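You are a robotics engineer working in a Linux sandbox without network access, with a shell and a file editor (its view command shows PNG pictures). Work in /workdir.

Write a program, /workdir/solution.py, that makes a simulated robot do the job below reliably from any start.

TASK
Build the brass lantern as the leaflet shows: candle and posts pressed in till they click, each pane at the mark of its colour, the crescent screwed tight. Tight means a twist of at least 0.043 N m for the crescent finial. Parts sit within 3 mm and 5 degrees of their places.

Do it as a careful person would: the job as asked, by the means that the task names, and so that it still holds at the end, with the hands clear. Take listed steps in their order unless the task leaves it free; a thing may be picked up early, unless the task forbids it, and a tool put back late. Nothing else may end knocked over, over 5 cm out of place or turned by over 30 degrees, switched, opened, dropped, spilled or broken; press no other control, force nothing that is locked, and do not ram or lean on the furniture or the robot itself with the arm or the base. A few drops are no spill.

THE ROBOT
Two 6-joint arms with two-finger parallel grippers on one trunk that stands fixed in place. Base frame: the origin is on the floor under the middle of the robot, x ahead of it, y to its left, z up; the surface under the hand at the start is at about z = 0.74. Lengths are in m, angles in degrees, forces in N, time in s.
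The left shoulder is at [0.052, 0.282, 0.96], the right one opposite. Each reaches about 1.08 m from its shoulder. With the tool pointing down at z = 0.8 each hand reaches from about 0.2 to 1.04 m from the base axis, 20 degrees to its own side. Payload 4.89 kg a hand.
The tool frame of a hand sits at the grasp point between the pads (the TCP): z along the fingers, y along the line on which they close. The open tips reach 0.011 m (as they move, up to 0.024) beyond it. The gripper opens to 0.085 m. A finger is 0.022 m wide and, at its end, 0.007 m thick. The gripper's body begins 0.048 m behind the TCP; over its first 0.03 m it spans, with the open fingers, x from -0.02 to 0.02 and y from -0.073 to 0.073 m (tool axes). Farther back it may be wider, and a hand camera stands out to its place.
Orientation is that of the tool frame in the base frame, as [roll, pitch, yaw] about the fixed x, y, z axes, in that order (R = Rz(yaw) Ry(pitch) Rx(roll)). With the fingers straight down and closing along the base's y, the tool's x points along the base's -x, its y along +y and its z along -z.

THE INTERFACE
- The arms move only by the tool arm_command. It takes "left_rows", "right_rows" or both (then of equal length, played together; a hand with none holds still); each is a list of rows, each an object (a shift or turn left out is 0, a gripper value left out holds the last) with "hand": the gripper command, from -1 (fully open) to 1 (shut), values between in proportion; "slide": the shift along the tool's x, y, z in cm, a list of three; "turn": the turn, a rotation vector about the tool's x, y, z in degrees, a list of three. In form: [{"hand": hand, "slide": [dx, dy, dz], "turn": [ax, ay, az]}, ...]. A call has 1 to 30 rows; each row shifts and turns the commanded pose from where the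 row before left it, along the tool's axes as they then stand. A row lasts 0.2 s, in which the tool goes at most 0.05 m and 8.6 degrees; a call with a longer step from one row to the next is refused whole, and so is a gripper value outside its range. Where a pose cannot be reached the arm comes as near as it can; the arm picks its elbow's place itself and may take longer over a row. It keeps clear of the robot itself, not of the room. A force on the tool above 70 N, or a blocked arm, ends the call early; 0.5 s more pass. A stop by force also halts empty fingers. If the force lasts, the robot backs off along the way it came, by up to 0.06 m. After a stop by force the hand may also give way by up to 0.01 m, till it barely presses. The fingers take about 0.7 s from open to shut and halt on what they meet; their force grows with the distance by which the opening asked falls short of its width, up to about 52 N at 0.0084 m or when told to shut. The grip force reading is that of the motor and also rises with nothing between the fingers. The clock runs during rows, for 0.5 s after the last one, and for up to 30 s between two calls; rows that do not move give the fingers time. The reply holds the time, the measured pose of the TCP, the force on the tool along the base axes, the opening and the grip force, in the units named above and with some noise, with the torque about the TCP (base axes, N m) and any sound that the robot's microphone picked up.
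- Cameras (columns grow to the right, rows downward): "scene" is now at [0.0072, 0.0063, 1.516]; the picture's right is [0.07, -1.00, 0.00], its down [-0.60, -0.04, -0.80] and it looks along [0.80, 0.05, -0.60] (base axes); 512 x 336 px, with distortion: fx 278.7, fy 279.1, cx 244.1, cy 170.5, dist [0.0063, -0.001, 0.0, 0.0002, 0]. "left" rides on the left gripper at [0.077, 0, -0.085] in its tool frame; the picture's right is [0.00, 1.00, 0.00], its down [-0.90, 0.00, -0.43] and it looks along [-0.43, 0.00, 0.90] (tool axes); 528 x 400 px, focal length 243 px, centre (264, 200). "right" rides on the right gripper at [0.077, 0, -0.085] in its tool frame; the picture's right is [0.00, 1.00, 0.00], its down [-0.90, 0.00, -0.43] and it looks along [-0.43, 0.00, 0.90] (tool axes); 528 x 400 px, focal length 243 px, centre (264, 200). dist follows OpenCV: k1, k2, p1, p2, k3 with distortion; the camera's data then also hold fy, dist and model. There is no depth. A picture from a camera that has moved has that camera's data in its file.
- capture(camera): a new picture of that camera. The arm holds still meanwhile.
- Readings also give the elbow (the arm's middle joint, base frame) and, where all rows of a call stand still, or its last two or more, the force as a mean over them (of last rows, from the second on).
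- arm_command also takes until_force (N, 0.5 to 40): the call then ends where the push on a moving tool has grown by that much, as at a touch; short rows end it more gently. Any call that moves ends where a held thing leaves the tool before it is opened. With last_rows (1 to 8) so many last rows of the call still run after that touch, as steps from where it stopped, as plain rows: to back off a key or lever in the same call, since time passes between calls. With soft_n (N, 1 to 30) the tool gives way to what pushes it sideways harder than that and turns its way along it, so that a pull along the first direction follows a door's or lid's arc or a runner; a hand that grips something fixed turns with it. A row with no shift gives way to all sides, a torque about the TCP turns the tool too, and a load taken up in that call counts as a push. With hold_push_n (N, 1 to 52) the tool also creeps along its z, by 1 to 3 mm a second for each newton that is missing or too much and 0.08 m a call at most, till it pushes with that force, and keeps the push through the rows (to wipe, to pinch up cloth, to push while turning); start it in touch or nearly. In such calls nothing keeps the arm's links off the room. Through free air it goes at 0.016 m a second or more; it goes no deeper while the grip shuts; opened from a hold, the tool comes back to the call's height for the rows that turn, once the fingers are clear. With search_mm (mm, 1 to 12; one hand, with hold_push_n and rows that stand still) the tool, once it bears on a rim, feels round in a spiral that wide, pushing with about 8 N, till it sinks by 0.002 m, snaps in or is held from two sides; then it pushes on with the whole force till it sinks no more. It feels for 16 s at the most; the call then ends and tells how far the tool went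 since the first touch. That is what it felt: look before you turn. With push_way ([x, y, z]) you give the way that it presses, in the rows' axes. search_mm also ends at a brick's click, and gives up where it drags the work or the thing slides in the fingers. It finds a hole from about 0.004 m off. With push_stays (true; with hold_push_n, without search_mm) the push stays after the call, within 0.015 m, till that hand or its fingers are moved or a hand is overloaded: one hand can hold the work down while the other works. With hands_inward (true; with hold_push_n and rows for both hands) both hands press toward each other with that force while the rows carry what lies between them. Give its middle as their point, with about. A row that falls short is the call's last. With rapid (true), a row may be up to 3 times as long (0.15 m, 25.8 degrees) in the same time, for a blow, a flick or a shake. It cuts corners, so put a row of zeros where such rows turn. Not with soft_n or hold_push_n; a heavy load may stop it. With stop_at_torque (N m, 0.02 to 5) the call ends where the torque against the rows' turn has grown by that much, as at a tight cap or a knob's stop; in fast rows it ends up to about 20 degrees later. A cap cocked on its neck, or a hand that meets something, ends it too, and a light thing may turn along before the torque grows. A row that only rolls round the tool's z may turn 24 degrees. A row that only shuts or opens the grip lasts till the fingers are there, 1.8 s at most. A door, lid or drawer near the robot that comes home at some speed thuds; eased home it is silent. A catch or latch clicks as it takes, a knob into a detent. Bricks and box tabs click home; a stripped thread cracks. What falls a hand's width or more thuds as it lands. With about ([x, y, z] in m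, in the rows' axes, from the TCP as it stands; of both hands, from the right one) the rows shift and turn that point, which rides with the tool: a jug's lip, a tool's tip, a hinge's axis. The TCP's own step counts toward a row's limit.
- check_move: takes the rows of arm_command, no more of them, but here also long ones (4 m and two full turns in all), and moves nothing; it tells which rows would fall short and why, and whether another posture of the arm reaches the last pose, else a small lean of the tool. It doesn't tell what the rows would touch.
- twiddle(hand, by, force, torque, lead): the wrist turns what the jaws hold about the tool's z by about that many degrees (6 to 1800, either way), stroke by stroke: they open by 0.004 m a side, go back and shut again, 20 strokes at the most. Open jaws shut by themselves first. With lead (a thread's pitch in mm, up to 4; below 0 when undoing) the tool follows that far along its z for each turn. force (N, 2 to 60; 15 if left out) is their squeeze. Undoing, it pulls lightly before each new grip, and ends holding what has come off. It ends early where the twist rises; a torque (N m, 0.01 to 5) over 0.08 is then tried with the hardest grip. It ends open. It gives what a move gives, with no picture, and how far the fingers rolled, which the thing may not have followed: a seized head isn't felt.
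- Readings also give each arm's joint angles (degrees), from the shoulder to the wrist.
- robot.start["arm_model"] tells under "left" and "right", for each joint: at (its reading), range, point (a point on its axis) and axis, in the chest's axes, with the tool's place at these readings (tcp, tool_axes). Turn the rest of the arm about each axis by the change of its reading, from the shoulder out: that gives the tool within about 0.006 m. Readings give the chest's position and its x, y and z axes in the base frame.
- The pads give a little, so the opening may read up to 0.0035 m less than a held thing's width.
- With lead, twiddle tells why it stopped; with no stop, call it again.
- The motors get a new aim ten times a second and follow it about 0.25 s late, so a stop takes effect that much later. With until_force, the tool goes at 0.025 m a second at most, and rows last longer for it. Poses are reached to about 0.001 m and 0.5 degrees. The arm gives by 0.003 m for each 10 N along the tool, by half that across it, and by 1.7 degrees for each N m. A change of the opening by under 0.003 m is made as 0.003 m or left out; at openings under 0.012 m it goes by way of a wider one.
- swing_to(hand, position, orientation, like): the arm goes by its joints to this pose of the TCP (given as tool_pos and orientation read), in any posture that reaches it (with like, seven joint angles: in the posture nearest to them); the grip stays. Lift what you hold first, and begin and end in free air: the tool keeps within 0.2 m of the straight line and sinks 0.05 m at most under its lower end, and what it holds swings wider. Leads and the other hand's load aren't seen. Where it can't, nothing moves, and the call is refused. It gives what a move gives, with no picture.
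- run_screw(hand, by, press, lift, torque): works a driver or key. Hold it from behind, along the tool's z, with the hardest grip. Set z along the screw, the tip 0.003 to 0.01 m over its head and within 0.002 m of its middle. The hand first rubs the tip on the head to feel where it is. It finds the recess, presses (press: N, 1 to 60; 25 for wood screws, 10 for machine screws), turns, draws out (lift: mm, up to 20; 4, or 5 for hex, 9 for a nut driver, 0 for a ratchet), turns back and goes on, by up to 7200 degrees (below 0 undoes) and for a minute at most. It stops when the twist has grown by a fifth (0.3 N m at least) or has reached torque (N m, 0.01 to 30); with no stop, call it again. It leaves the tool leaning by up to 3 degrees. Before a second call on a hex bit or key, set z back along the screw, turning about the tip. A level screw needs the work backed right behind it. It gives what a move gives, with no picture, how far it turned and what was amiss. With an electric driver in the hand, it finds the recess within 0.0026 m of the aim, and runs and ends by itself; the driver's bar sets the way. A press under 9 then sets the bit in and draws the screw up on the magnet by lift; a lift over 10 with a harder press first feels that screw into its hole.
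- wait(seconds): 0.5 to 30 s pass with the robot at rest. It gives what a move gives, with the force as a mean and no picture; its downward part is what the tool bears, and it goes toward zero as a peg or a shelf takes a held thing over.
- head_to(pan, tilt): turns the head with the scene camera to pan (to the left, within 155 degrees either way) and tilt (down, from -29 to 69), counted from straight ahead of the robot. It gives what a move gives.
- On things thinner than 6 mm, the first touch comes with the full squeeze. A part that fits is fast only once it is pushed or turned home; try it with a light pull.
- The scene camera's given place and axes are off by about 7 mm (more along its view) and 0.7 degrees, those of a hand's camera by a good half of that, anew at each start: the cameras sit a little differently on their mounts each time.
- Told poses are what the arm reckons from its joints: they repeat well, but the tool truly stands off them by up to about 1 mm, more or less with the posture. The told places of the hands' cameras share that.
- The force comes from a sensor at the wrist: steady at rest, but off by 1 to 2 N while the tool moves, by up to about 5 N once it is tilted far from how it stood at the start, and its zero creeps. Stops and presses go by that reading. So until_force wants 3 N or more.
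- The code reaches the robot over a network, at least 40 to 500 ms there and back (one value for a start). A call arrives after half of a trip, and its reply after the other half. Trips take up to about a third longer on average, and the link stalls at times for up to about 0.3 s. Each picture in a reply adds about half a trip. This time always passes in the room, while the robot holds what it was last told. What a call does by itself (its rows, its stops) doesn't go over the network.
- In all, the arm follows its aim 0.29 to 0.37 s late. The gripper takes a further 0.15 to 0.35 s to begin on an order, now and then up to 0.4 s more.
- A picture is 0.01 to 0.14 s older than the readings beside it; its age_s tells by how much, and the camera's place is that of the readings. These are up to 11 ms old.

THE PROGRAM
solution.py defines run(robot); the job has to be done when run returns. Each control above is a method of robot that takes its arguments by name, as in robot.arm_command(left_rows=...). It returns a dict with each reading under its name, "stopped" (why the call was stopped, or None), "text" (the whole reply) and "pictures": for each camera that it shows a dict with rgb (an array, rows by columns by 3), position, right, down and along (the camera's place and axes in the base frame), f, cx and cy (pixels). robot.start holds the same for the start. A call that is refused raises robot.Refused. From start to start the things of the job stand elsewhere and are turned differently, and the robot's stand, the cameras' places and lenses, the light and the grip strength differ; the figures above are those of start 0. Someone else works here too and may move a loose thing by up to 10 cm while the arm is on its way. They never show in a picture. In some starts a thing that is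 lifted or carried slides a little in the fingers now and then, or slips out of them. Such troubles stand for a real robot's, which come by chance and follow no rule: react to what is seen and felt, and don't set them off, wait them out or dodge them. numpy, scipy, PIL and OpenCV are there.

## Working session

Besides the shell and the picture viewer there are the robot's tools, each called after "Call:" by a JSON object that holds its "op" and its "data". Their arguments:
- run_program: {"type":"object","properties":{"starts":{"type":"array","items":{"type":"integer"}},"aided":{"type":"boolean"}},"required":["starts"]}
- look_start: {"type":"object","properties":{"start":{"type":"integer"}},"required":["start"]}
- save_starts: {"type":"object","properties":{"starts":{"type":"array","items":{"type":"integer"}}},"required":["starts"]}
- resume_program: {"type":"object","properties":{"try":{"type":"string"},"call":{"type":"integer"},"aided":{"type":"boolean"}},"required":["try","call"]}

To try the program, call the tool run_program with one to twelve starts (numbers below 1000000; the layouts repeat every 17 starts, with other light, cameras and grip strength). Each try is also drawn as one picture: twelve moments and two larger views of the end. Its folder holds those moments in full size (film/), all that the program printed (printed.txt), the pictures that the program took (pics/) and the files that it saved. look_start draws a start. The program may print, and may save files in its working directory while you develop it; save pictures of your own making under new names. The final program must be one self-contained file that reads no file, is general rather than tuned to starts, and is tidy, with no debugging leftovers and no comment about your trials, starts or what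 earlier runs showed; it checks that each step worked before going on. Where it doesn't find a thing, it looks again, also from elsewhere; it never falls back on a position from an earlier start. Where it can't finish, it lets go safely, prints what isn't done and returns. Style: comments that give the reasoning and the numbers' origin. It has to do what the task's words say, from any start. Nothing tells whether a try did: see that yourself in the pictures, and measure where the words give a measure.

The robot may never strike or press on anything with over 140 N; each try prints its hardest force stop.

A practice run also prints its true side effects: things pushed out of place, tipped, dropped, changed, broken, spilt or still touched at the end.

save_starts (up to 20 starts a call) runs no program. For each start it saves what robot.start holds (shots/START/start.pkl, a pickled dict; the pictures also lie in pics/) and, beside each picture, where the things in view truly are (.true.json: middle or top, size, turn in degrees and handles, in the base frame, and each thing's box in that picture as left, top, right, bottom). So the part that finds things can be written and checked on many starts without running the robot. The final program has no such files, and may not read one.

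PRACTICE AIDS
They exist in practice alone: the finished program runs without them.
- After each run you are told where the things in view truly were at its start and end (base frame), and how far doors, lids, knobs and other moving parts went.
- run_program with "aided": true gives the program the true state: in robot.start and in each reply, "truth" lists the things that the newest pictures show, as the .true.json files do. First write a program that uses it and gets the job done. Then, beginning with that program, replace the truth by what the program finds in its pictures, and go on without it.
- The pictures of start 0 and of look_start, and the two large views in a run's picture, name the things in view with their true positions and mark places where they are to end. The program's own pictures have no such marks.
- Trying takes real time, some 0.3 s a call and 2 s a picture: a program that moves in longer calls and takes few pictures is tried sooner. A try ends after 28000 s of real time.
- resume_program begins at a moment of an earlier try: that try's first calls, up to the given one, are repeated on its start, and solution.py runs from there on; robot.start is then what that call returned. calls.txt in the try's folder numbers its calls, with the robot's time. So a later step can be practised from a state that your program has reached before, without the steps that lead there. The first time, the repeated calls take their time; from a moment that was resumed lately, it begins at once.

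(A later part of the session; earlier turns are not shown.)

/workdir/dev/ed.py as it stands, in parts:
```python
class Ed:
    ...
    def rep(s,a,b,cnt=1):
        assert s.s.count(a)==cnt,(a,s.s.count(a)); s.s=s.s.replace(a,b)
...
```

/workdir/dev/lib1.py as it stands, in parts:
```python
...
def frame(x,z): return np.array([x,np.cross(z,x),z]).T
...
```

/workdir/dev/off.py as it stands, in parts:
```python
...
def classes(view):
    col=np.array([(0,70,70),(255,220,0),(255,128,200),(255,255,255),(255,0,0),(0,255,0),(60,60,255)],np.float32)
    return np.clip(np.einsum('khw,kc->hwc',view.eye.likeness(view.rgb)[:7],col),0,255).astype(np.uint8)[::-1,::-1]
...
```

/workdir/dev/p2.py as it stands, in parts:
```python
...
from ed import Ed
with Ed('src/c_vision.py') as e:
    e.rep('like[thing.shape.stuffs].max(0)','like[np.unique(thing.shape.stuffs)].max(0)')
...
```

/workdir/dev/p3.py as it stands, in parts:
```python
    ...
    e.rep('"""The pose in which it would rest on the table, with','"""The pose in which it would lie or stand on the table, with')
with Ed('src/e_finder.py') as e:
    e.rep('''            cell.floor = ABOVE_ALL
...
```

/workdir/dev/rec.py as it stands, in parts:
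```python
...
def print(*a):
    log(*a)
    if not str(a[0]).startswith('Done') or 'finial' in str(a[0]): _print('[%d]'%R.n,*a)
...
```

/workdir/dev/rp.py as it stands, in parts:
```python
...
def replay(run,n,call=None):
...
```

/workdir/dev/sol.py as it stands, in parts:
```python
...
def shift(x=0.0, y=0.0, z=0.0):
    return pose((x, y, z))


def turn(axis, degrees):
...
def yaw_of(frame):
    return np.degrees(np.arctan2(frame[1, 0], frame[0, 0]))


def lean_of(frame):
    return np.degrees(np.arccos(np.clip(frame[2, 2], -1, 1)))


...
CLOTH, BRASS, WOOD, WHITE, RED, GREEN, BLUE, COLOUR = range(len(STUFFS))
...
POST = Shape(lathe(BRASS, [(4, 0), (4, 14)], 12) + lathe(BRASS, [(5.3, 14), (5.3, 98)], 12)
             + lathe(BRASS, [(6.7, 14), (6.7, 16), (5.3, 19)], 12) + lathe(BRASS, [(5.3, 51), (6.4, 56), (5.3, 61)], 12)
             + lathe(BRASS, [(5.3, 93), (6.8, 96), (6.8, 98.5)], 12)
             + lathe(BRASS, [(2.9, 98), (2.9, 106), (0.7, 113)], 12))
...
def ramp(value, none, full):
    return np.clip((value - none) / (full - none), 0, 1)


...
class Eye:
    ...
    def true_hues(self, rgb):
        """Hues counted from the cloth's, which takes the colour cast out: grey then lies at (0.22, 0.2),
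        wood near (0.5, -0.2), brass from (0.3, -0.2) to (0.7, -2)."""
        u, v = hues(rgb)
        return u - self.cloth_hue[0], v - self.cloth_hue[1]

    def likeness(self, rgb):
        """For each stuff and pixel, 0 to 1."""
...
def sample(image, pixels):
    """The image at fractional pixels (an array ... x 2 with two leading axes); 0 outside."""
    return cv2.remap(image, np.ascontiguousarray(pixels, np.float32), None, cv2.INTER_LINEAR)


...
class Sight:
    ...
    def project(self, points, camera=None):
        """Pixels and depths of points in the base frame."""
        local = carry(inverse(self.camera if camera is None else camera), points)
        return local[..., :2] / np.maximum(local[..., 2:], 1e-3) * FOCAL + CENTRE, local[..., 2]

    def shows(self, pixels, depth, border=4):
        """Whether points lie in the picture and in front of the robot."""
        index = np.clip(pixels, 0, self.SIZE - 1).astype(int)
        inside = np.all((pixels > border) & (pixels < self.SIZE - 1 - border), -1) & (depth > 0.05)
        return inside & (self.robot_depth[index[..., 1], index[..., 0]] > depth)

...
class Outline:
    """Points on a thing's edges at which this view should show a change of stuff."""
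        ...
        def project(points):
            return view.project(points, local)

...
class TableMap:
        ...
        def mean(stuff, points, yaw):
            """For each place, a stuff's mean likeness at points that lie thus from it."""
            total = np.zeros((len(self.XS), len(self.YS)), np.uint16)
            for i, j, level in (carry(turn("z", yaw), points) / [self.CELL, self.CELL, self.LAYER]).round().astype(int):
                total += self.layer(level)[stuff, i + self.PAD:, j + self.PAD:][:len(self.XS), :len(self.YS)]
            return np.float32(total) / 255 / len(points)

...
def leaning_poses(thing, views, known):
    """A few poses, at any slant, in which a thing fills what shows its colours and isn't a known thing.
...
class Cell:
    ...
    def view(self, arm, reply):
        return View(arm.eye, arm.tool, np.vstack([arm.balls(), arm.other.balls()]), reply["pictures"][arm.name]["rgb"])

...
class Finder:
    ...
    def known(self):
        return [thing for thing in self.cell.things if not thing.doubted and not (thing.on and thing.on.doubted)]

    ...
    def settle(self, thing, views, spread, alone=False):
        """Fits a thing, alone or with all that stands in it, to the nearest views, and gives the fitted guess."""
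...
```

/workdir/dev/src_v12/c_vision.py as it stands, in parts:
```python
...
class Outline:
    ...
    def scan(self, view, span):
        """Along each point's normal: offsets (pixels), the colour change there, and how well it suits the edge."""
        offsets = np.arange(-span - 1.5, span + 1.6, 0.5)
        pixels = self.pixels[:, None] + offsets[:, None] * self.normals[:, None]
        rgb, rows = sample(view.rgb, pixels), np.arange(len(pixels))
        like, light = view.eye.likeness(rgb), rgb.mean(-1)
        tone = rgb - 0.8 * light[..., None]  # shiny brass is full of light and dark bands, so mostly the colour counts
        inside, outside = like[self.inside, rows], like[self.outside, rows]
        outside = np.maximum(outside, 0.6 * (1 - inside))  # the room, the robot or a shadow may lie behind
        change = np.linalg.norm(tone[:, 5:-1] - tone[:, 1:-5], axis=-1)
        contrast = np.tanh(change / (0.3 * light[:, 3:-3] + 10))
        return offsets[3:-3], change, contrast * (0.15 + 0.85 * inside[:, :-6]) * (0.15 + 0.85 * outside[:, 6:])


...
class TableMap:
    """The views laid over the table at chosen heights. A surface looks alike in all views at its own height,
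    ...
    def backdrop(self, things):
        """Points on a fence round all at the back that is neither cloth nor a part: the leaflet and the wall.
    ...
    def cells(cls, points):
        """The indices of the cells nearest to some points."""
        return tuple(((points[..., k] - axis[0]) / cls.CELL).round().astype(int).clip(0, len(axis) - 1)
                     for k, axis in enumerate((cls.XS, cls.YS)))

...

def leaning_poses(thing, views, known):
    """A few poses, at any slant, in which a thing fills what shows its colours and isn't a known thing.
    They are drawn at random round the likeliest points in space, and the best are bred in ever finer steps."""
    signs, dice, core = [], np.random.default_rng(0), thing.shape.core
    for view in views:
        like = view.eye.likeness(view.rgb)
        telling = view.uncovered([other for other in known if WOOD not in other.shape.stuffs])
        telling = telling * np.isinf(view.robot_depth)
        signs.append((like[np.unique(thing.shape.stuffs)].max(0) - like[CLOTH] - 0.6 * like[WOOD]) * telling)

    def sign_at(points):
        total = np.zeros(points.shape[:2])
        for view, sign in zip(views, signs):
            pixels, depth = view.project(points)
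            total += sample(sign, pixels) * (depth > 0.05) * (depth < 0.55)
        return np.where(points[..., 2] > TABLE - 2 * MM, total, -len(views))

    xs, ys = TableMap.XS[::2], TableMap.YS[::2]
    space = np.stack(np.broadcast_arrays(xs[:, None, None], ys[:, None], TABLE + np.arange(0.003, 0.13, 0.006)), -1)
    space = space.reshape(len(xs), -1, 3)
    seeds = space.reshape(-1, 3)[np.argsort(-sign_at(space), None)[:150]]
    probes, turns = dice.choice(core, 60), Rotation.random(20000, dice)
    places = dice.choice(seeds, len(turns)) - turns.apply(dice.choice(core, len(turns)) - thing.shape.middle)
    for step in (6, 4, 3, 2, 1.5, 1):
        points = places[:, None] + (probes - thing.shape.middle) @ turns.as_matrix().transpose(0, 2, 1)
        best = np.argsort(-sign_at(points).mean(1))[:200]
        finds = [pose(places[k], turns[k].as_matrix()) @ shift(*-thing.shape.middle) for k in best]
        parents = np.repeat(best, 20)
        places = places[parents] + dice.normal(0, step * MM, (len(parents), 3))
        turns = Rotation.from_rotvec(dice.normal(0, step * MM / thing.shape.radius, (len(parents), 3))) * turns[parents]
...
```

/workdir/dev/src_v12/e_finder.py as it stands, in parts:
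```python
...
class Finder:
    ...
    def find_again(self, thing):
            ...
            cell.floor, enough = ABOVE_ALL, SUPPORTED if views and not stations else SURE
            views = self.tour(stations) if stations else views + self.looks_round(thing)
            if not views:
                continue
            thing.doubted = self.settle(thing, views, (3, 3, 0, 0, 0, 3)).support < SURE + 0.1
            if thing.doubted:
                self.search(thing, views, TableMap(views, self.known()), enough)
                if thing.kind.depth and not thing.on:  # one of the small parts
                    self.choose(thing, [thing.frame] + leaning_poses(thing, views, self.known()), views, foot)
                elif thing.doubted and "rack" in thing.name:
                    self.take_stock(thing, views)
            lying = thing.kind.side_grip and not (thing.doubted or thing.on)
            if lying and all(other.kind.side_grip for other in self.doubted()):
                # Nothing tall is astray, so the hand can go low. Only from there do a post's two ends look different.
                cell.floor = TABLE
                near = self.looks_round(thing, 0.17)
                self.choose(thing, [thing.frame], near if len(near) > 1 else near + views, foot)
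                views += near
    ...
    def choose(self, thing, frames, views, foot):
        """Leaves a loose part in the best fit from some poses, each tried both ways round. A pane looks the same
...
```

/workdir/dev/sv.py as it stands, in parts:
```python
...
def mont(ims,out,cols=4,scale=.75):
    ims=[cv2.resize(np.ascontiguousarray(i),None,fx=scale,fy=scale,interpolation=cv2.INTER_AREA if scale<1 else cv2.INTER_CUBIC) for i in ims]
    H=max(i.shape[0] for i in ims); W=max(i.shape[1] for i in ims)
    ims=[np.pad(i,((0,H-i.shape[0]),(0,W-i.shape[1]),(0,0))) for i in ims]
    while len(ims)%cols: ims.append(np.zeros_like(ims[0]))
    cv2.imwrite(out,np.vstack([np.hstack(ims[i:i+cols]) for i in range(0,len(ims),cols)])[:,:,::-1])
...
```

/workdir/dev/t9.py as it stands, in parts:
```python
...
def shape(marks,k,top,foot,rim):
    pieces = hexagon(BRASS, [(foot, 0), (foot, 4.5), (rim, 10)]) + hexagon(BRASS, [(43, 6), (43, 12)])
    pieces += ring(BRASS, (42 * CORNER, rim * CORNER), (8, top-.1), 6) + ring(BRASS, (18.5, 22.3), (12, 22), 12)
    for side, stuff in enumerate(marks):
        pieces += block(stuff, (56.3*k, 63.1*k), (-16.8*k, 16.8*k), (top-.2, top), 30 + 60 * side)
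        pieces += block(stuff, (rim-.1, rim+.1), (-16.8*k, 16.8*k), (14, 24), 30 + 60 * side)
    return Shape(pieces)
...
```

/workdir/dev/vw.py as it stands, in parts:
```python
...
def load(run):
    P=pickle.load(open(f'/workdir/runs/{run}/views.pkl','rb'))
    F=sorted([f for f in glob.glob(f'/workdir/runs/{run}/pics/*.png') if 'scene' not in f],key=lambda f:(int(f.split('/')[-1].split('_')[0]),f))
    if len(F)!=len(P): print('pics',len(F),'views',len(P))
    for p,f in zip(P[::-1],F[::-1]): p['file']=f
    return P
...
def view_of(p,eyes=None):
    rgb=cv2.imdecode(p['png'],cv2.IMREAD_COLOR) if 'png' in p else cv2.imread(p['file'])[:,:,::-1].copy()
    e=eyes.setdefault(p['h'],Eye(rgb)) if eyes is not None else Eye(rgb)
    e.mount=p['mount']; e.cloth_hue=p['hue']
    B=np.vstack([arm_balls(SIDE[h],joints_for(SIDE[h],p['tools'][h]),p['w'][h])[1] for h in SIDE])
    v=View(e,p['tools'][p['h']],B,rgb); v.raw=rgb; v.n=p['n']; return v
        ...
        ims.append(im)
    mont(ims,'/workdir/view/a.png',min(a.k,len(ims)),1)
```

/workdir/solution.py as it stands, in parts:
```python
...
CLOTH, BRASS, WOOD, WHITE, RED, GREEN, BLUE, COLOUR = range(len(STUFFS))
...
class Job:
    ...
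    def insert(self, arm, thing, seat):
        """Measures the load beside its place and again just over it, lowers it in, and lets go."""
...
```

```bash
cd /workdir/dev; export OMP_NUM_THREADS=1 OPENBLAS_NUM_THREADS=1; cat > x2.py <<'E'
from vw import *
P=load('041_start158'); ims=[]
c=np.array([.845,.221,.770])
for p in P:
    if 424<=p['n']<=476:
        v=view_of(p); px,d=v.project(c[None]); 
        if v.shows(px,d)[0] and d[0]<.55:
            q=px[0].round().astype(int); r=55
            pad=np.pad(v.raw,((r,r),(r,r),(0,0)))[q[1]:q[1]+2*r,q[0]:q[0]+2*r]
            im=cv2.resize(pad,None,fx=3,fy=3,interpolation=cv2.INTER_CUBIC)[::-1,::-1].copy()
            cv2.putText(im,'%d %.2f'%(p['n'],d[0]),(5,20),0,.6,(255,255,255),2); ims.append(im)
print(len(ims)); mont(ims[:16],'/workdir/view/a.png',4,1)
E
python x2.py
```

```text
21
```

View /workdir/view/a.png

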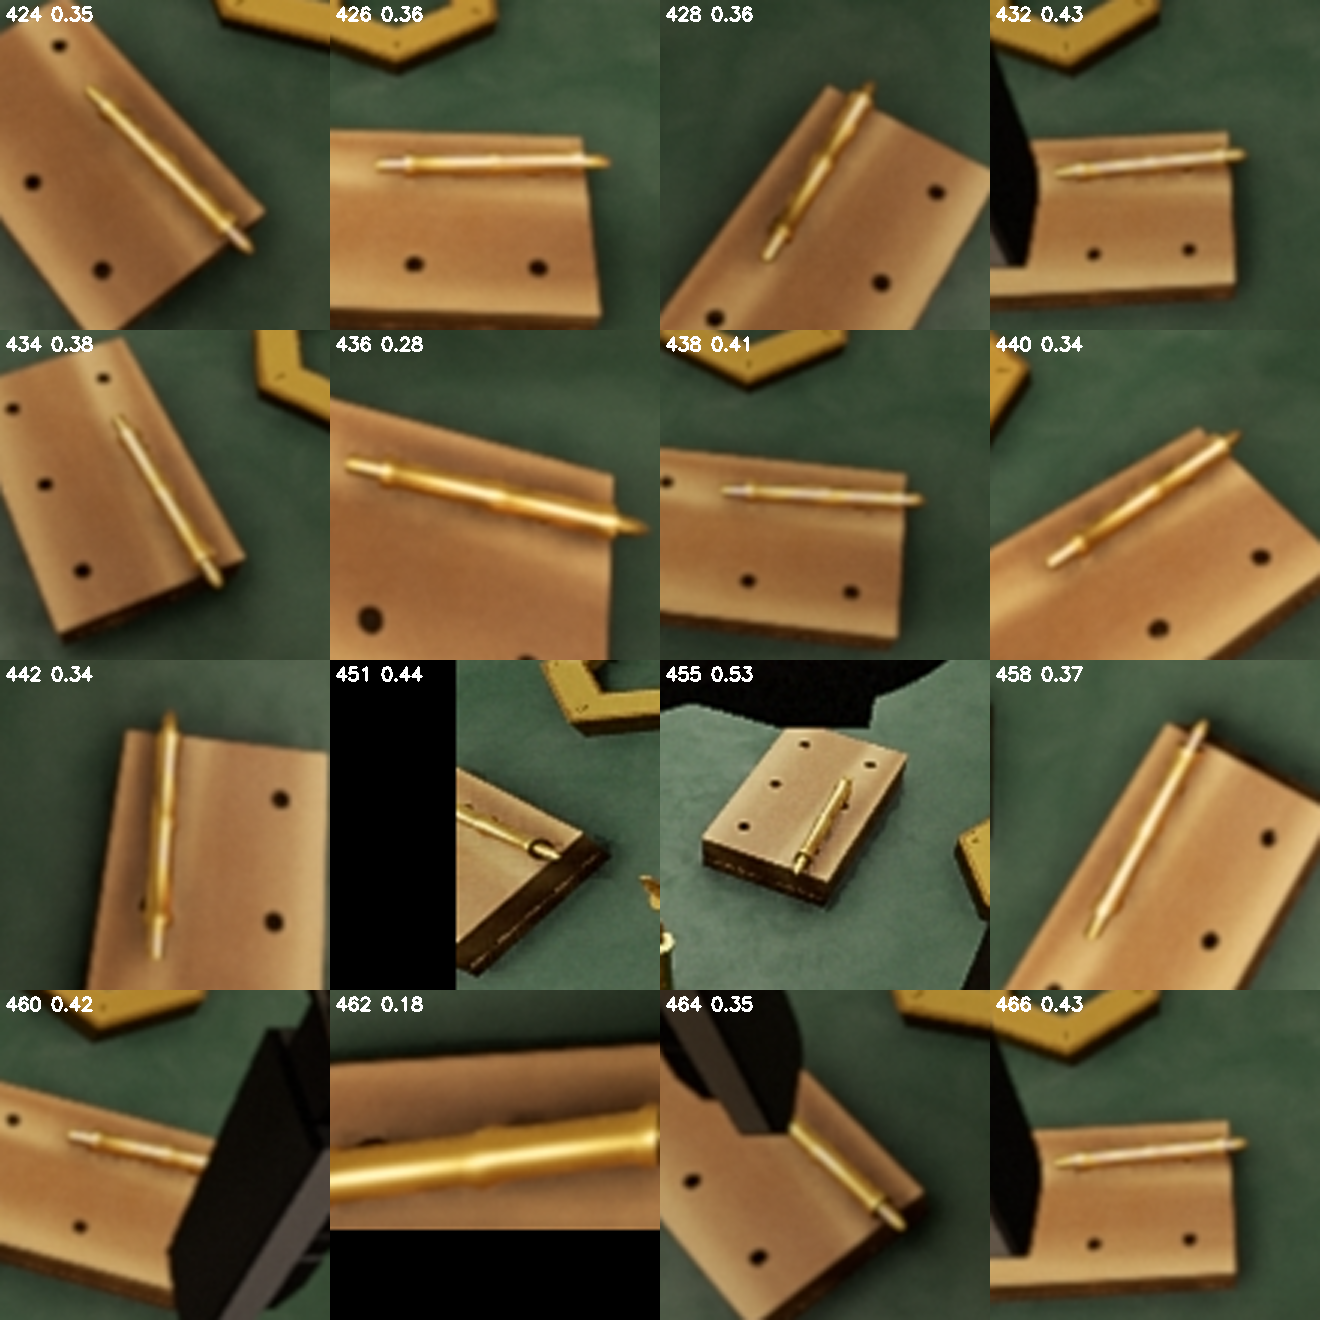

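```bash
cd /workdir/dev; export OMP_NUM_THREADS=1 OPENBLAS_NUM_THREADS=1; cat rp.py; cat > x3.py <<'E'
from rp import *
job=replay('041_start158',424); f=job.finder; c=job.cell
eyes={}
V={p['n']:view_of(p,eyes) for p in job.P if 424<=p['n']<=476}
post=[t for t in c.things if t.doubted]; print([(t.name,t.middle) for t in post]); post=post[0]
views=[V[n] for n in (424,426,428)]
print([ (t.name,t.middle) for t in f.known() if not t.on])
for vs in (views,[V[n] for n in V if 432<=n<=455]):
  for F in leaning_poses(post,vs,f.known()):
    post.frame=F; m=post.middle; g=f.settle(post,vs,(4,4,4,8,8,8)); print(m,lean_of(F),'->',post.middle,lean_of(post.frame),g.points,round(g.support,2))
ims=[]
for n in (424,426,428,436):
    v=V[n]; px,d=v.project(np.array([[.845,.221,.770]])); q=px[0].round().astype(int); r=55
    for img in (v.raw,classes(v)[::-1,::-1]):
        pad=np.pad(img,((r,r),(r,r),(0,0)))[q[1]:q[1]+2*r,q[0]:q[0]+2*r]
        ims.append(cv2.resize(pad,None,fx=3,fy=3,interpolation=cv2.INTER_NEAREST)[::-1,::-1].copy())
    u,w=v.eye.true_hues(v.rgb)
    for x in (ramp(u+.4*w,0,.6),ramp(-w,0,1.2)):
        pad=np.pad(np.uint8(255*x),((r,r),(r,r)))[q[1]:q[1]+2*r,q[0]:q[0]+2*r]
        ims.append(cv2.resize(np.dstack([pad]*3),None,fx=3,fy=3,interpolation=cv2.INTER_NEAREST)[::-1,::-1].copy())
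mont(ims,'/workdir/view/a.png',4,1)
E
python x3.py
```

```text
# rebuild a Job from a recorded view:  job=replay(run,n)
from vw import *
class Start:
    class Refused(Exception): pass
def reading(p):
    r={}
    for h,T in p['tools'].items():
        r[h+'_tool_pos']=T[:3,3].tolist(); r[h+'_orientation']=Rotation.from_matrix(T[:3,:3]).as_euler('xyz',degrees=True).tolist(); r[h+'_width']=p['w'][h]; r[h+'_ft_force']=r[h+'_ft_torque']=[0,0,0]
    r['pictures']={h:{'rgb':np.zeros((400,528,3),np.uint8)} for h in p['tools']}
    return r
def replay(run,n,call=None):
    P=load(run); p=[p for p in P if p['n']<=n][-1]
    R=Start(); R.start=reading(p); job=Job(R); c=job.cell
    for t,(nm,col,F,on,d) in zip(c.things,p['state']):
        t.frame,t.on,t.colour=F,c.things[on] if on is not None else None,col; t.doubted=False
        if col: t.shape=pane_shape(col)
    eyes={}; V=[view_of(q,eyes) for q in P if q['n']<=26]; q=next(q for q in P if not any(s[4] for s in q['state'])); T0=things_of(q['state'])
    M=TableMap(V,T0); c.floor,c.backdrop,c.to_edge=TABLE,M.backdrop(T0),M.distance_to_edge(); ac=TableMap.YS[c.to_edge.any(0)]; c.left,c.right=max(c.left,ac.max()),min(c.right,ac.min())
    for a in c.arms:
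        if a.name in p['load']: a.hold(c.things[p['load'][a.name]])
    job.P=P; job.C=pickle.load(open(f'../runs/{run}/calls.pkl','rb'))
    return job
def goto(job,n):
    r=[c for c in job.C if c['n']<=n][-1]['r']
    for a in job.cell.arms: a.read(r)
[]Traceback (most recent call last):
  File "/workdir/dev/x3.py", line 5, in <module>
    post=[t for t in c.things if t.doubted]; print([(t.name,t.middle) for t in post]); post=post[0]
                                                                                            ~~~~^^^
IndexError: list index out of range
```

View /workdir/view/a.png

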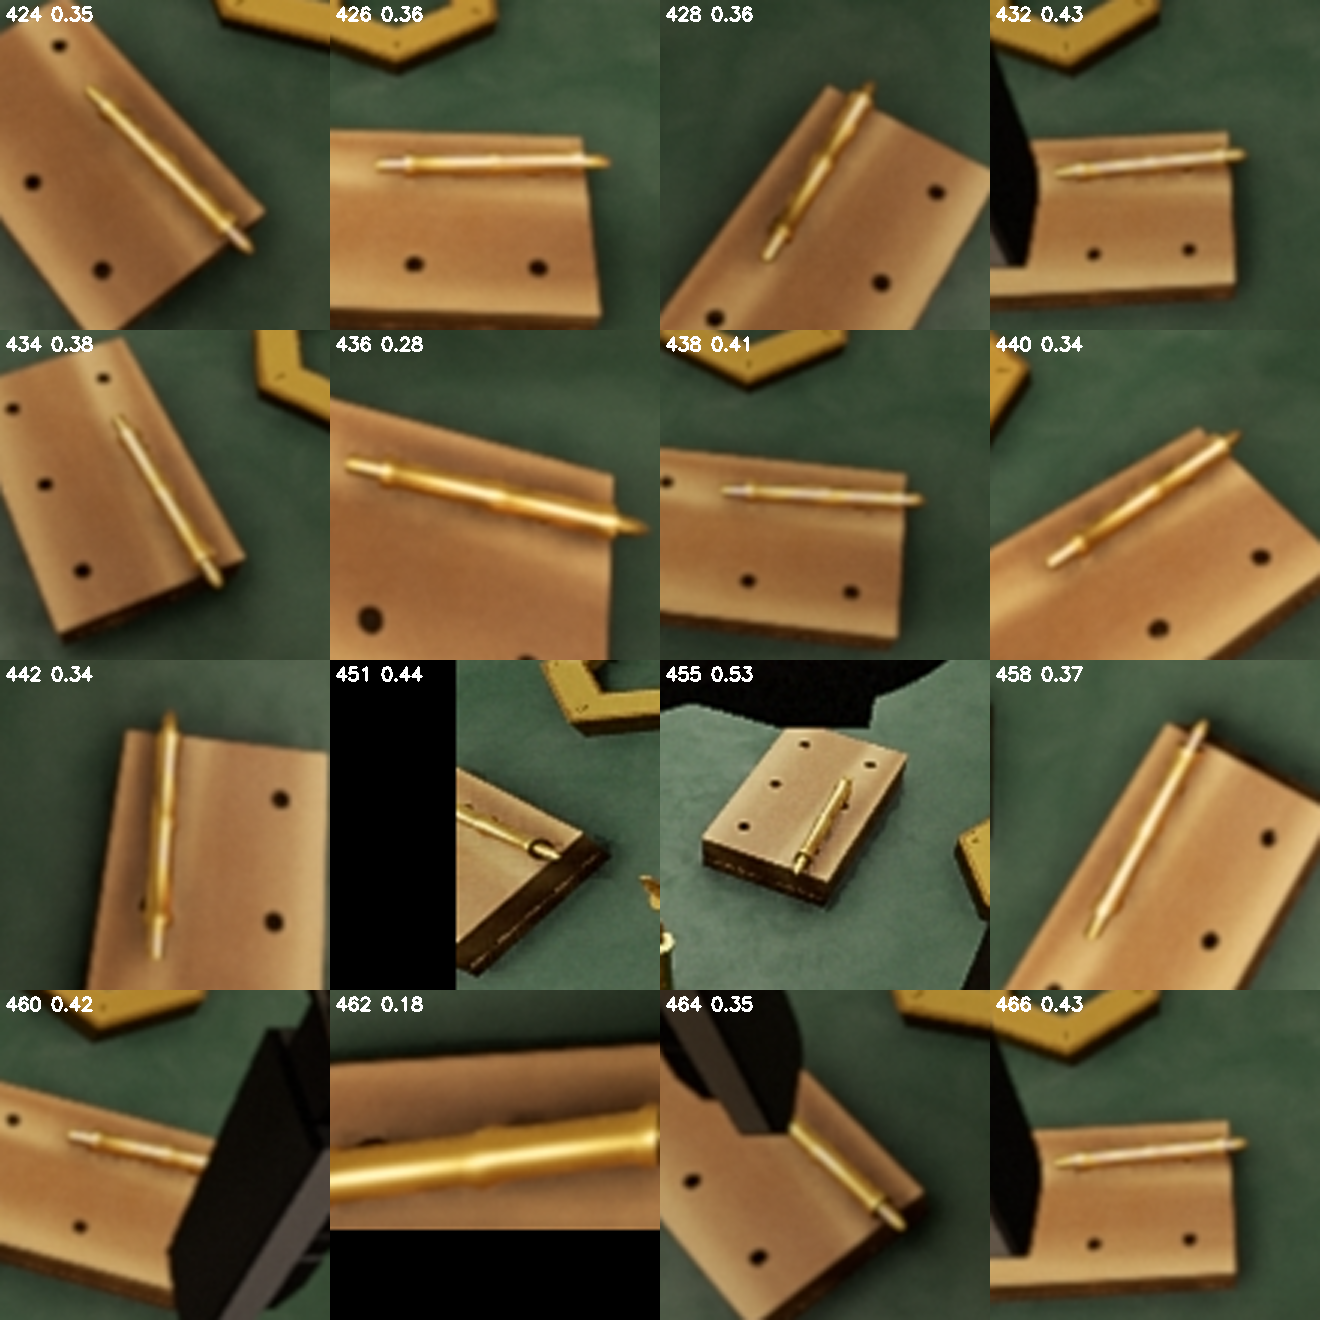

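```bash
cd /workdir/dev; export OMP_NUM_THREADS=1 OPENBLAS_NUM_THREADS=1; sed -i 's/^post=\[t for t in c.things if t.doubted\].*/post=[t for t in f.posts if not t.on][0]; post.doubted=True/' x3.py; python x3.py
```

```text
[('base', array([ 0.72, -0.02,  0.75])), ('post rack', array([0.83, 0.26, 0.75])), ('pane rack', array([ 0.81, -0.38,  0.75])), ('crown', array([1.02, 0.23, 0.75])), ('dome', array([ 0.95, -0.4 ,  0.78])), ('finial', array([ 0.83, -0.22,  0.75]))]
[1.1  0.04 0.79] 124.10695300816094 -> [1.1  0.04 0.79] 124.87729765555989 32 0.0
[1.1  0.04 0.79] 107.23214483670937 -> [1.1  0.04 0.79] 105.81340160743002 47 0.23
[1.08 0.05 0.81] 55.06705679799263 -> [1.07 0.05 0.81] 56.96132218151315 43 0.15
[1.07 0.06 0.81] 65.69683694289931 -> [1.07 0.06 0.81] 57.25458911959303 39 0.0
[ 1.14 -0.2   0.78] 123.63688892779452 -> [ 1.14 -0.2   0.78] 125.21098735806156 97 0.02
[ 1.13 -0.2   0.78] 58.233574744434826 -> [ 1.13 -0.2   0.78] 59.23217804651011 108 0.03
```

View /workdir/view/a.png

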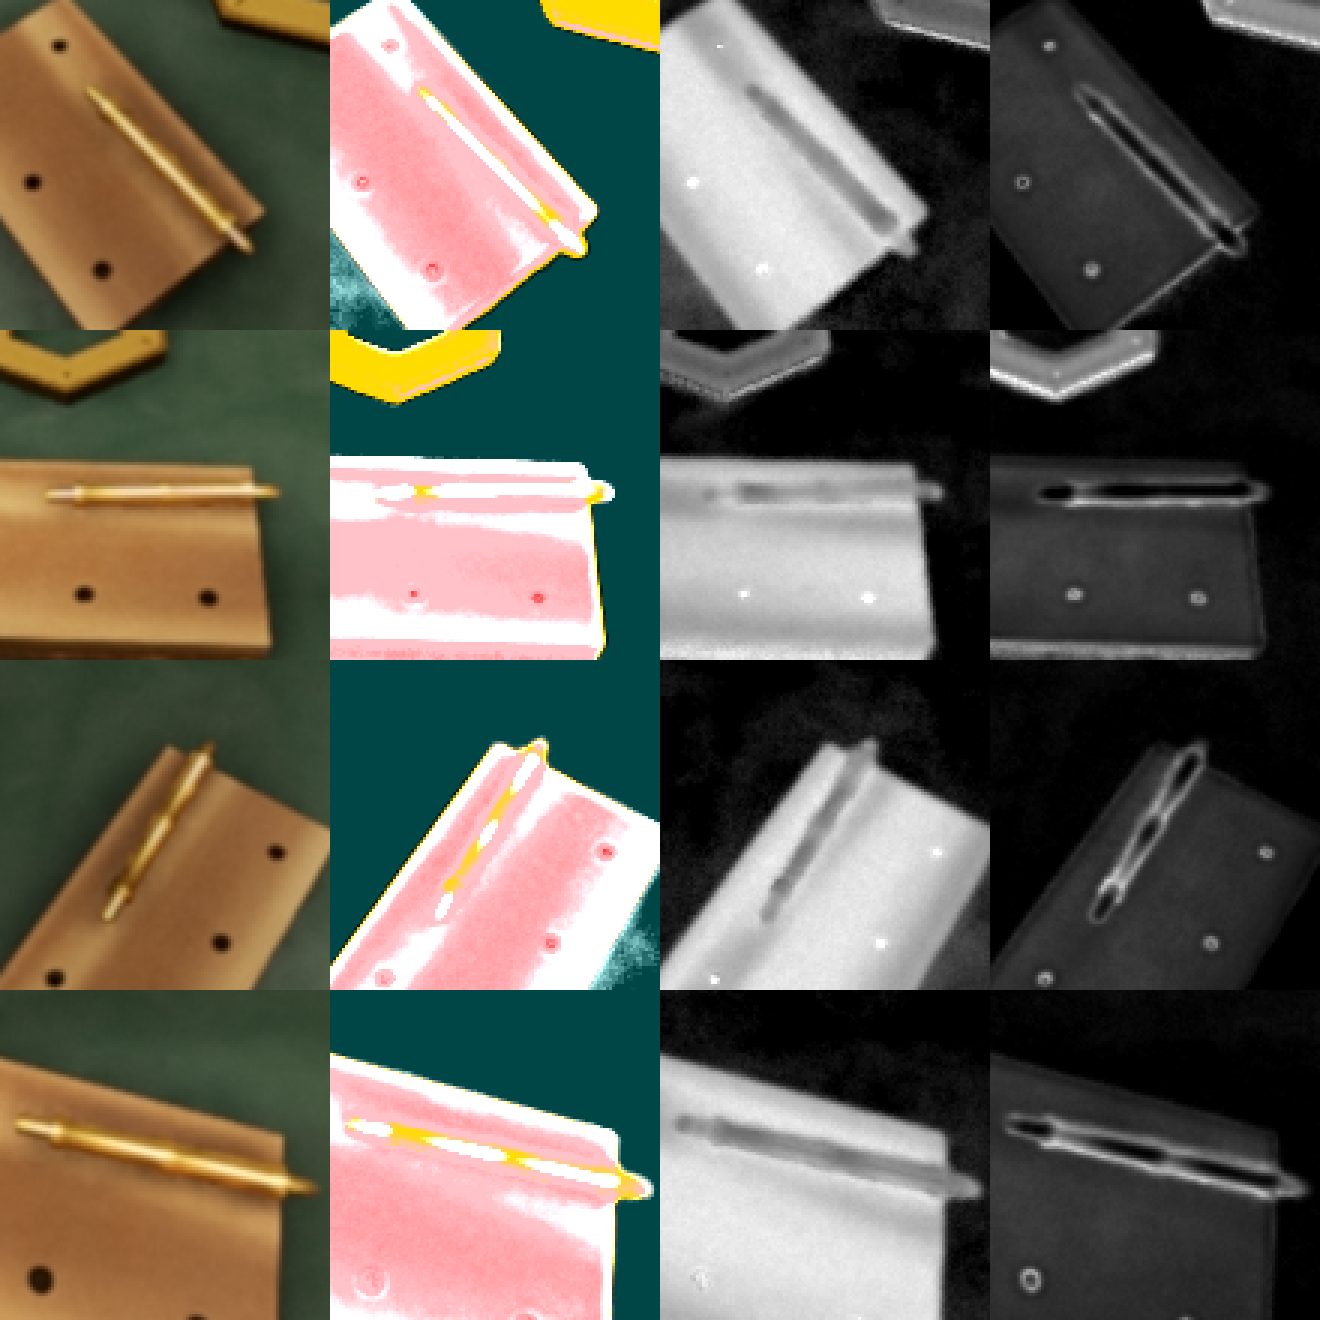

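```bash
cd /workdir/dev; export OMP_NUM_THREADS=1 OPENBLAS_NUM_THREADS=1; cat > x4.py <<'E'
from rp import *
job=replay('041_start158',424); f=job.finder; c=job.cell
eyes={}
V={p['n']:view_of(p,eyes) for p in job.P if 424<=p['n']<=527}
post=[t for t in f.posts if not t.on][0]; post.doubted=True
rack=c.things[1]; print(rack.frame)
for vs in ([V[n] for n in (424,426,428)],[V[n] for n in V if 432<=n<=455]):
  for yaw in (0,180):
    post.frame=shift(.845,.221,.7695)@turn('z',yaw_of(rack.frame)+yaw)@turn('y',90)@shift(*-POST.middle)
    for k in range(2):
      g=f.settle(post,vs,(4,4,4,8,8,8)); print(yaw,post.middle*1e3,post.frame[:3,2],g.points,round(g.support,2))
E
python x4.py; cd ../runs; for b in $(ls | cut -d_ -f1 | sort -u); do n=$(ls -d ${b}_* | wc -l); if grep -qs DROP ${b}_*/printed.txt ${b}_*/log.txt; then continue; fi; echo "$b n=$n $(cat ${b}_*/printed.txt | grep -o 'the [a-z]* slipped' | sort | uniq -c | tr -s ' \n' ' ')"; done | tail -28
```

```text
[[ 0.3  -0.95 -0.    0.83]
 [ 0.95  0.3  -0.    0.26]
 [ 0.   -0.    1.    0.74]
 [ 0.    0.    0.    1.  ]]
0 [844.2  220.48 772.14] [0.21 0.97 0.09] 166 0.23
0 [843.07 221.2  772.89] [0.18 0.98 0.12] 173 0.21
180 [844.03 218.35 770.68] [-0.23 -0.97 -0.03] 173 0.21
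180 [843.66 217.39 772.22] [-0.22 -0.97 -0.07] 169 0.25
0 [845.32 221.89 768.97] [ 0.24  0.97 -0.02] 376 0.25
0 [845.44 222.52 769.59] [ 0.24  0.97 -0.01] 371 0.26
180 [843.93 217.91 768.52] [-0.23 -0.97  0.03] 358 0.22
180 [844.34 217.61 768.81] [-0.24 -0.97  0.02] 363 0.23
012 n=1 
013 n=1 
014 n=1 
015 n=1 
016 n=6 
017 n=3 
018 n=12 
019 n=1 
020 n=1 
021 n=1 
022 n=1 
023 n=12  2 the pane slipped 2 the post slipped 
024 n=12  6 the pane slipped 
026 n=2 
027 n=12  1 the base slipped 3 the post slipped 
028 n=12  1 the base slipped 1 the dome slipped 2 the finial slipped 
029 n=12  2 the pane slipped 2 the post slipped 
030 n=12  1 the base slipped 2 the finial slipped 2 the pane slipped 1 the post slipped 
031 n=1 
032 n=1 
033 n=1 
034 n=8  2 the crown slipped 2 the dome slipped 1 the finial slipped 1 the pane slipped 1 the post slipped 
035 n=1 
036 n=1 
037 n=12  2 the finial slipped 3 the post slipped 
038 n=1  1 the pane slipped 
039 n=12  5 the pane slipped 
040 n=1 cat: '002_*/printed.txt': No such file or directory
```

```bash
cd /workdir/dev; export OMP_NUM_THREADS=1 OPENBLAS_NUM_THREADS=1; cat > x5.py <<'E'
from rp import *
job=replay('041_start158',424); f=job.finder; c=job.cell
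eyes={}
V={p['n']:view_of(p,eyes) for p in job.P if 424<=p['n']<=527}
post=[t for t in f.posts if not t.on][0]; post.doubted=True
rack=c.things[1]
def make(k_in,k_light,k_den):
  def scan(self, view, span):
        offsets = np.arange(-span - 1.5, span + 1.6, 0.5)
        pixels = self.pixels[:, None] + offsets[:, None] * self.normals[:, None]
        rgb, rows = sample(view.rgb, pixels), np.arange(len(pixels))
        like, light = view.eye.likeness(rgb), rgb.mean(-1)
        w=((self.outside==WOOD)&(not self.thing.on))[:,None]
        tone = rgb - np.where(w,k_light,0.8)[...,None] * light[..., None]
        inside, outside = like[self.inside, rows], like[self.outside, rows]
        outside = np.maximum(outside, 0.6 * (1 - inside))
        inside=np.maximum(inside,k_in*w)
        change = np.linalg.norm(tone[:, 5:-1] - tone[:, 1:-5], axis=-1)
        contrast = np.tanh(change / (0.3 * light[:, 3:-3] + 10)*np.where(w,k_den,1))
        return offsets[3:-3], change, contrast * (0.15 + 0.85 * inside[:, :-6]) * (0.15 + 0.85 * outside[:, 6:])
  return scan
rng=np.random.default_rng(0)
for par in ((0,.8,1),(1,.8,1),(1,1,1),(1,1,1.5),(1,.9,1.5),(1,1,2)):
  Outline.scan=make(*par); print(par)
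  for vs in ([V[n] for n in (424,426,428)],[V[n] for n in V if 432<=n<=442],[V[n] for n in V if 479<=n<=501]):
    out=[]
    for yaw in (0,180):
      post.frame=shift(.845,.221,.7695)@turn('z',yaw_of(rack.frame)+yaw+3)@turn('y',90)@shift(*-POST.middle)
      g=f.settle(post,vs,(4,4,4,8,8,8)); out.append(f'{post.middle*1e3} {post.frame[:3,2]} {g.points} {g.support:.2f}')
    wrong=[]
    for k in range(4):
      post.frame=rack.frame@shift(rng.uniform(-.02,.02),[.04,.028,.01,0][k],.0297)@turn('z',[0,0,20,90][k])@turn('y',90)@shift(*-POST.middle)
      wrong.append(round(float(f.settle(post,vs,(4,4,4,8,8,8)).support),2))
    print('  ',*out,wrong,sep=' | ')
E
python x5.py
```

```text
(0, 0.8, 1)
   | [843.83 220.58 770.92] [0.2  0.98 0.07] 168 0.22 | [844.01 218.2  768.98] [-0.23 -0.97  0.02] 168 0.21 | [0.13, 0.02, 0.01, 0.01]
   | [845.9  221.86 767.  ] [ 0.23  0.97 -0.  ] 348 0.24 | [844.38 218.19 767.89] [-0.23 -0.97  0.03] 344 0.22 | [0.12, 0.02, 0.03, 0.01]
   | [843.98 223.06 769.86] [ 0.26  0.96 -0.06] 122 0.47 | [843.32 221.51 768.96] [-0.23 -0.97  0.01] 127 0.47 | [0.0, 0.0, 0.0, 0.1]
(1, 0.8, 1)
   | [845.59 220.83 768.8 ] [0.22 0.97 0.03] 168 0.69 | [845.58 218.34 766.92] [-0.24 -0.97 -0.  ] 173 0.60 | [0.24, 0.08, 0.12, 0.04]
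   | [845.99 221.18 769.15] [0.23 0.97 0.02] 348 0.66 | [845.36 218.64 769.25] [-0.23 -0.97 -0.  ] 352 0.60 | [0.27, 0.12, 0.07, 0.06]
   | [844.02 223.42 769.85] [ 0.25  0.97 -0.06] 129 0.65 | [842.72 221.48 768.64] [-0.23 -0.97  0.01] 126 0.69 | [0.0, 0.13, 0.0, 0.0]
(1, 1, 1)
   | [845.67 220.77 768.46] [0.23 0.97 0.04] 169 0.50 | [845.   219.77 769.11] [-0.24 -0.97 -0.01] 174 0.47 | [0.18, 0.11, 0.06, 0.05]
   | [845.7  221.6  772.24] [0.23 0.97 0.04] 356 0.45 | [844.85 220.46 773.81] [-0.24 -0.97 -0.01] 354 0.44 | [0.23, 0.09, 0.07, 0.04]
   | [844.36 223.68 769.43] [ 0.24  0.97 -0.06] 126 0.54 | [843.35 220.14 768.37] [-0.23 -0.97  0.03] 127 0.53 | [0.0, 0.0, 0.03, 0.0]
(1, 1, 1.5)
   | [845.84 220.88 768.1 ] [0.23 0.97 0.05] 171 0.71 | [845.33 220.22 768.64] [-0.24 -0.97 -0.03] 173 0.69 | [0.2, 0.1, 0.08, 0.07]
   | [846.15 221.31 767.64] [0.24 0.97 0.01] 346 0.63 | [845.27 219.88 768.87] [-0.24 -0.97  0.01] 343 0.62 | [0.3, 0.13, 0.08, 0.11]
   | [844.24 223.41 769.53] [ 0.25  0.97 -0.06] 125 0.67 | [843.2  219.65 768.73] [-0.23 -0.97  0.01] 127 0.70 | [0.0, 0.0, 0.05, 0.0]
(1, 0.9, 1.5)
   | [845.79 220.68 768.  ] [0.22 0.97 0.05] 173 0.80 | [845.48 219.5  768.1 ] [-0.23 -0.97 -0.04] 173 0.75 | [0.25, 0.12, 0.13, 0.06]
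   | [845.84 221.36 768.42] [0.23 0.97 0.03] 347 0.71 | [844.97 219.61 769.27] [-0.24 -0.97 -0.  ] 352 0.62 | [0.32, 0.11, 0.07, 0.06]
   | [844.06 223.55 768.7 ] [ 0.25  0.97 -0.07] 128 0.72 | [843.14 221.06 768.99] [-0.23 -0.97  0.  ] 122 0.75 | [0.0, 0.0, 0.14, 0.16]
(1, 1, 2)
   | [845.52 220.84 768.64] [0.23 0.97 0.05] 171 0.84 | [845.46 220.26 767.99] [-0.23 -0.97 -0.04] 173 0.80 | [0.26, 0.18, 0.11, 0.1]
   | [846.12 221.39 767.93] [0.23 0.97 0.02] 343 0.72 | [845.27 220.34 769.29] [-0.24 -0.97  0.  ] 345 0.70 | [0.42, 0.14, 0.1, 0.08]
   | [843.66 221.09 769.28] [ 0.24  0.97 -0.08] 129 0.72 | [843.29 220.01 768.92] [-0.23 -0.97  0.  ] 130 0.79 | [0.0, 0.14, 0.0, 0.0]
```

```bash
cd /workdir; export OMP_NUM_THREADS=1 OPENBLAS_NUM_THREADS=1; grep -n "backdrop" src/*.py; sed -n 225,275p src/f_hands.py; python - <<'E'
import sys; sys.path.insert(0,'dev')
from ed import Ed
with Ed('src/c_vision.py') as e:
    e.rep('''        outside = np.maximum(outside, 0.6 * (1 - inside))  # the room, the robot or a shadow may lie behind
''','''        outside = np.maximum(outside, 0.6 * (1 - inside))  # the room, the robot or a shadow may lie behind
        inside[(self.outside == WOOD) & (not self.thing.on)] = 1  # brass that lies on wood takes on its hue
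''')
    e.rep('''def leaning_poses(thing, views, known):
    """A few poses, at any slant, in which a thing fills what shows its colours and isn't a known thing.
''','''def leaning_poses(thing, views, known, backdrop):
    """A few poses, at any slant, in which a thing fills what shows its colours and isn't a known thing.
''')
    e.rep('''        signs.append((like[np.unique(thing.shape.stuffs)].max(0) - like[CLOTH] - 0.6 * like[WOOD]) * telling)
''','''        sign = like[np.unique(thing.shape.stuffs)].max(0) - like[CLOTH] - 0.6 * like[WOOD]
        around = cv2.medianBlur(view.rgb, 21)  # on wood, brass shows only by its gleam
        gleam = ramp(view.rgb[..., 1] / (around[..., 1] + 8.0), 1.05, 1.25) * view.eye.likeness(around)[WOOD]
        signs.append((sign + gleam * (1 - sign)) * telling)
''')
    e.rep('''    seeds = space.reshape(-1, 3)[np.argsort(-sign_at(space), None)[:150]]
''','''    back = np.full(len(TableMap.YS), np.inf)  # the leaflet, whose pictures show brass too
    np.minimum.at(back, TableMap.cells(backdrop)[1], backdrop[:, 0])
    in_front = space[..., 0] < back[TableMap.cells(space)[1]]
    seeds = space.reshape(-1, 3)[np.argsort(-sign_at(space) * in_front, None)[:150]]
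''')
with Ed('src/e_finder.py') as e:
    e.rep('''                    self.choose(thing, [thing.frame] + leaning_poses(thing, views, self.known()), views, foot)
''','''                    poses = leaning_poses(thing, views, self.known(), cell.backdrop)
                    self.choose(thing, [thing.frame] + poses, views, foot)
''')
E
cd dev; cat > x3.py <<'E'
from rp import *
job=replay('041_start158',424); f=job.finder; c=job.cell
eyes={}
V={p['n']:view_of(p,eyes) for p in job.P if 424<=p['n']<=527}
post=[t for t in f.posts if not t.on][0]; post.doubted=True
for lo,hi in ((424,428),(432,455),(458,464),(466,514)):
  vs=[V[n] for n in V if lo<=n<=hi]; t=time.time(); L=leaning_poses(post,vs,f.known(),c.backdrop); print(lo,hi,len(vs),round(time.time()-t,1))
  for F in L:
    post.frame=F; m=post.middle; g=f.settle(post,vs,(4,4,4,8,8,8)); print('  ',m*1e3,round(lean_of(F)),'->',post.middle*1e3,round(lean_of(post.frame)),g.points,round(g.support,2))
E
python x3.py; cmp ../solution.py solution_v11.py
```

```text
src/c_vision.py:350:    def backdrop(self, things):
src/d_cell.py:75:        self.tree = cKDTree(np.vstack([cell.backdrop] + [carry(thing.frame, thing.shape.skin) for thing in things]))
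src/d_cell.py:212:        self.backdrop = np.array([(1.07 + 0.27 * up, y, TABLE + up)
src/e_finder.py:125:                cell.backdrop = table_map.backdrop(cell.things)

    def rack_places(self, arm):
        """The load's two handiest places in its rack from which it can be taken again from above, each with
        a feel to both sides, as a berth has less than 1 mm to spare."""
        thing, places = arm.load, []

        def effort(place):
            return arm.effort(place @ inverse(arm.in_hand))

        for stand, berth in self.cell.vacant(thing):
            tools = [berth @ grasp.tool @ BACKED for grasp in top_grasps(thing.kind)]
            reached = any(either.reaches(tool) for either in self.cell.arms for tool in tools)
            if reached and stand is not self.finder.base:
                turns = [berth @ turn("z", angle) for angle in range(0, 360, thing.period)]
                places.append((stand, min(turns, key=effort)))
        places.sort(key=lambda place: effort(place[1]))
        return [(stand, place @ shift(y=feel * MM)) for stand, place in places[:2] for feel in (0, 1, -1)]

    def set_down(self, arm, spots):
        """Sets the load in its rack if it has one, else lays it on the first of the spots that is in reach."""
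        cell, thing = self.cell, arm.load
        space, weight, opening = Space(cell, arm), 12 if thing.name == "base" else 0, arm.opening + 0.011
        laid = thing.laid(-arm.tool[:3, 2])
        balls = hand_balls(laid @ inverse(arm.in_hand), arm.opening)
        proud = max(TABLE - (balls[:, 2] - balls[:, 3]).min(), 0)  # how far the fingertips stand below the load
        places = [(None, shift(*(spot - thing.middle[:2]), proud) @ laid) for spot in spots if proud < 0.02]
        for rack, place in self.rack_places(arm) + places:
            down = place @ inverse(arm.in_hand)
            above = shift(z=0.032 if rack else LOW + 2 * proud) @ down
            if (space.gap_at([above], opening, arm.cargo()) > TIGHT
                    and space.gap_at([down, down @ BACKED], opening) > -CLEAR):
                # Low and straight if that is clear, so that a slip does no harm.
                way = line(arm.tool, above, 0.01)
                if Space(cell, arm, beside=arm.other.balls()).gap_at(way, arm.opening, arm.cargo()) > TIGHT - 2 * MM:
                    cell.glide(arm, above, 0.02)
                else:
                    cell.travel(arm, above)
                cell.trim(arm, above, arm.in_hand[:3, 3])
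                cell.glide(arm, shift(z=-0.004 - weight * GIVE_ALONG) @ down, 0.0015, until_force=TOUCH + weight / 2)
                if rack and arm.tool[2, 3] > down[2, 3] + 0.008:  # it stands on the rack's top
                    cell.glide(arm, above, 0.005)
                    continue
                self.let_go(arm, opening)
                thing.on, thing.frame = rack, place
                thing.doubted = not weight  # a light part may rock or roll as the jaws open
                return
        raise Trouble(f"there is no place to set the {thing.name} down")
424 428 3 1.0
   [846.58 225.87 769.75] 86 -> [845.67 221.37 769.08] 88 169 0.67
   [848.99 235.54 770.99] 98 -> [849.34 234.06 769.59] 92 167 0.55
   [840.37 205.11 774.74] 81 -> [842.1  207.3  770.12] 91 178 0.57
   [844.29 217.69 773.15] 83 -> [844.16 219.96 773.08] 88 172 0.57
432 455 12 2.7
   [846.57 225.87 770.52] 97 -> [845.5  222.63 770.42] 89 363 0.61
   [845.43 227.11 772.42] 85 -> [845.5  221.76 770.47] 89 375 0.65
   [840.84 205.73 772.8 ] 88 -> [842.53 209.67 769.73] 90 381 0.61
458 464 4 0.9
   [842.18 211.96 772.29] 88 -> [843.09 212.07 773.75] 86 233 0.58
   [845.64 222.73 769.77] 82 -> [845.81 224.08 767.48] 89 246 0.67
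   [846.06 230.13 773.1 ] 92 -> [846.57 228.29 768.06] 89 238 0.59
466 514 24 4.7
   [842.77 215.18 771.6 ] 89 -> [844.31 215.71 765.59] 90 447 0.47
   [846.15 226.09 772.12] 102 -> [847.23 221.55 767.45] 90 453 0.64
   [838.68 197.24 769.73] 92 -> [841.13 199.5  769.06] 88 441 0.56
   [840.19 203.69 773.93] 78 -> [843.67 208.06 762.39] 90 442 0.41
```

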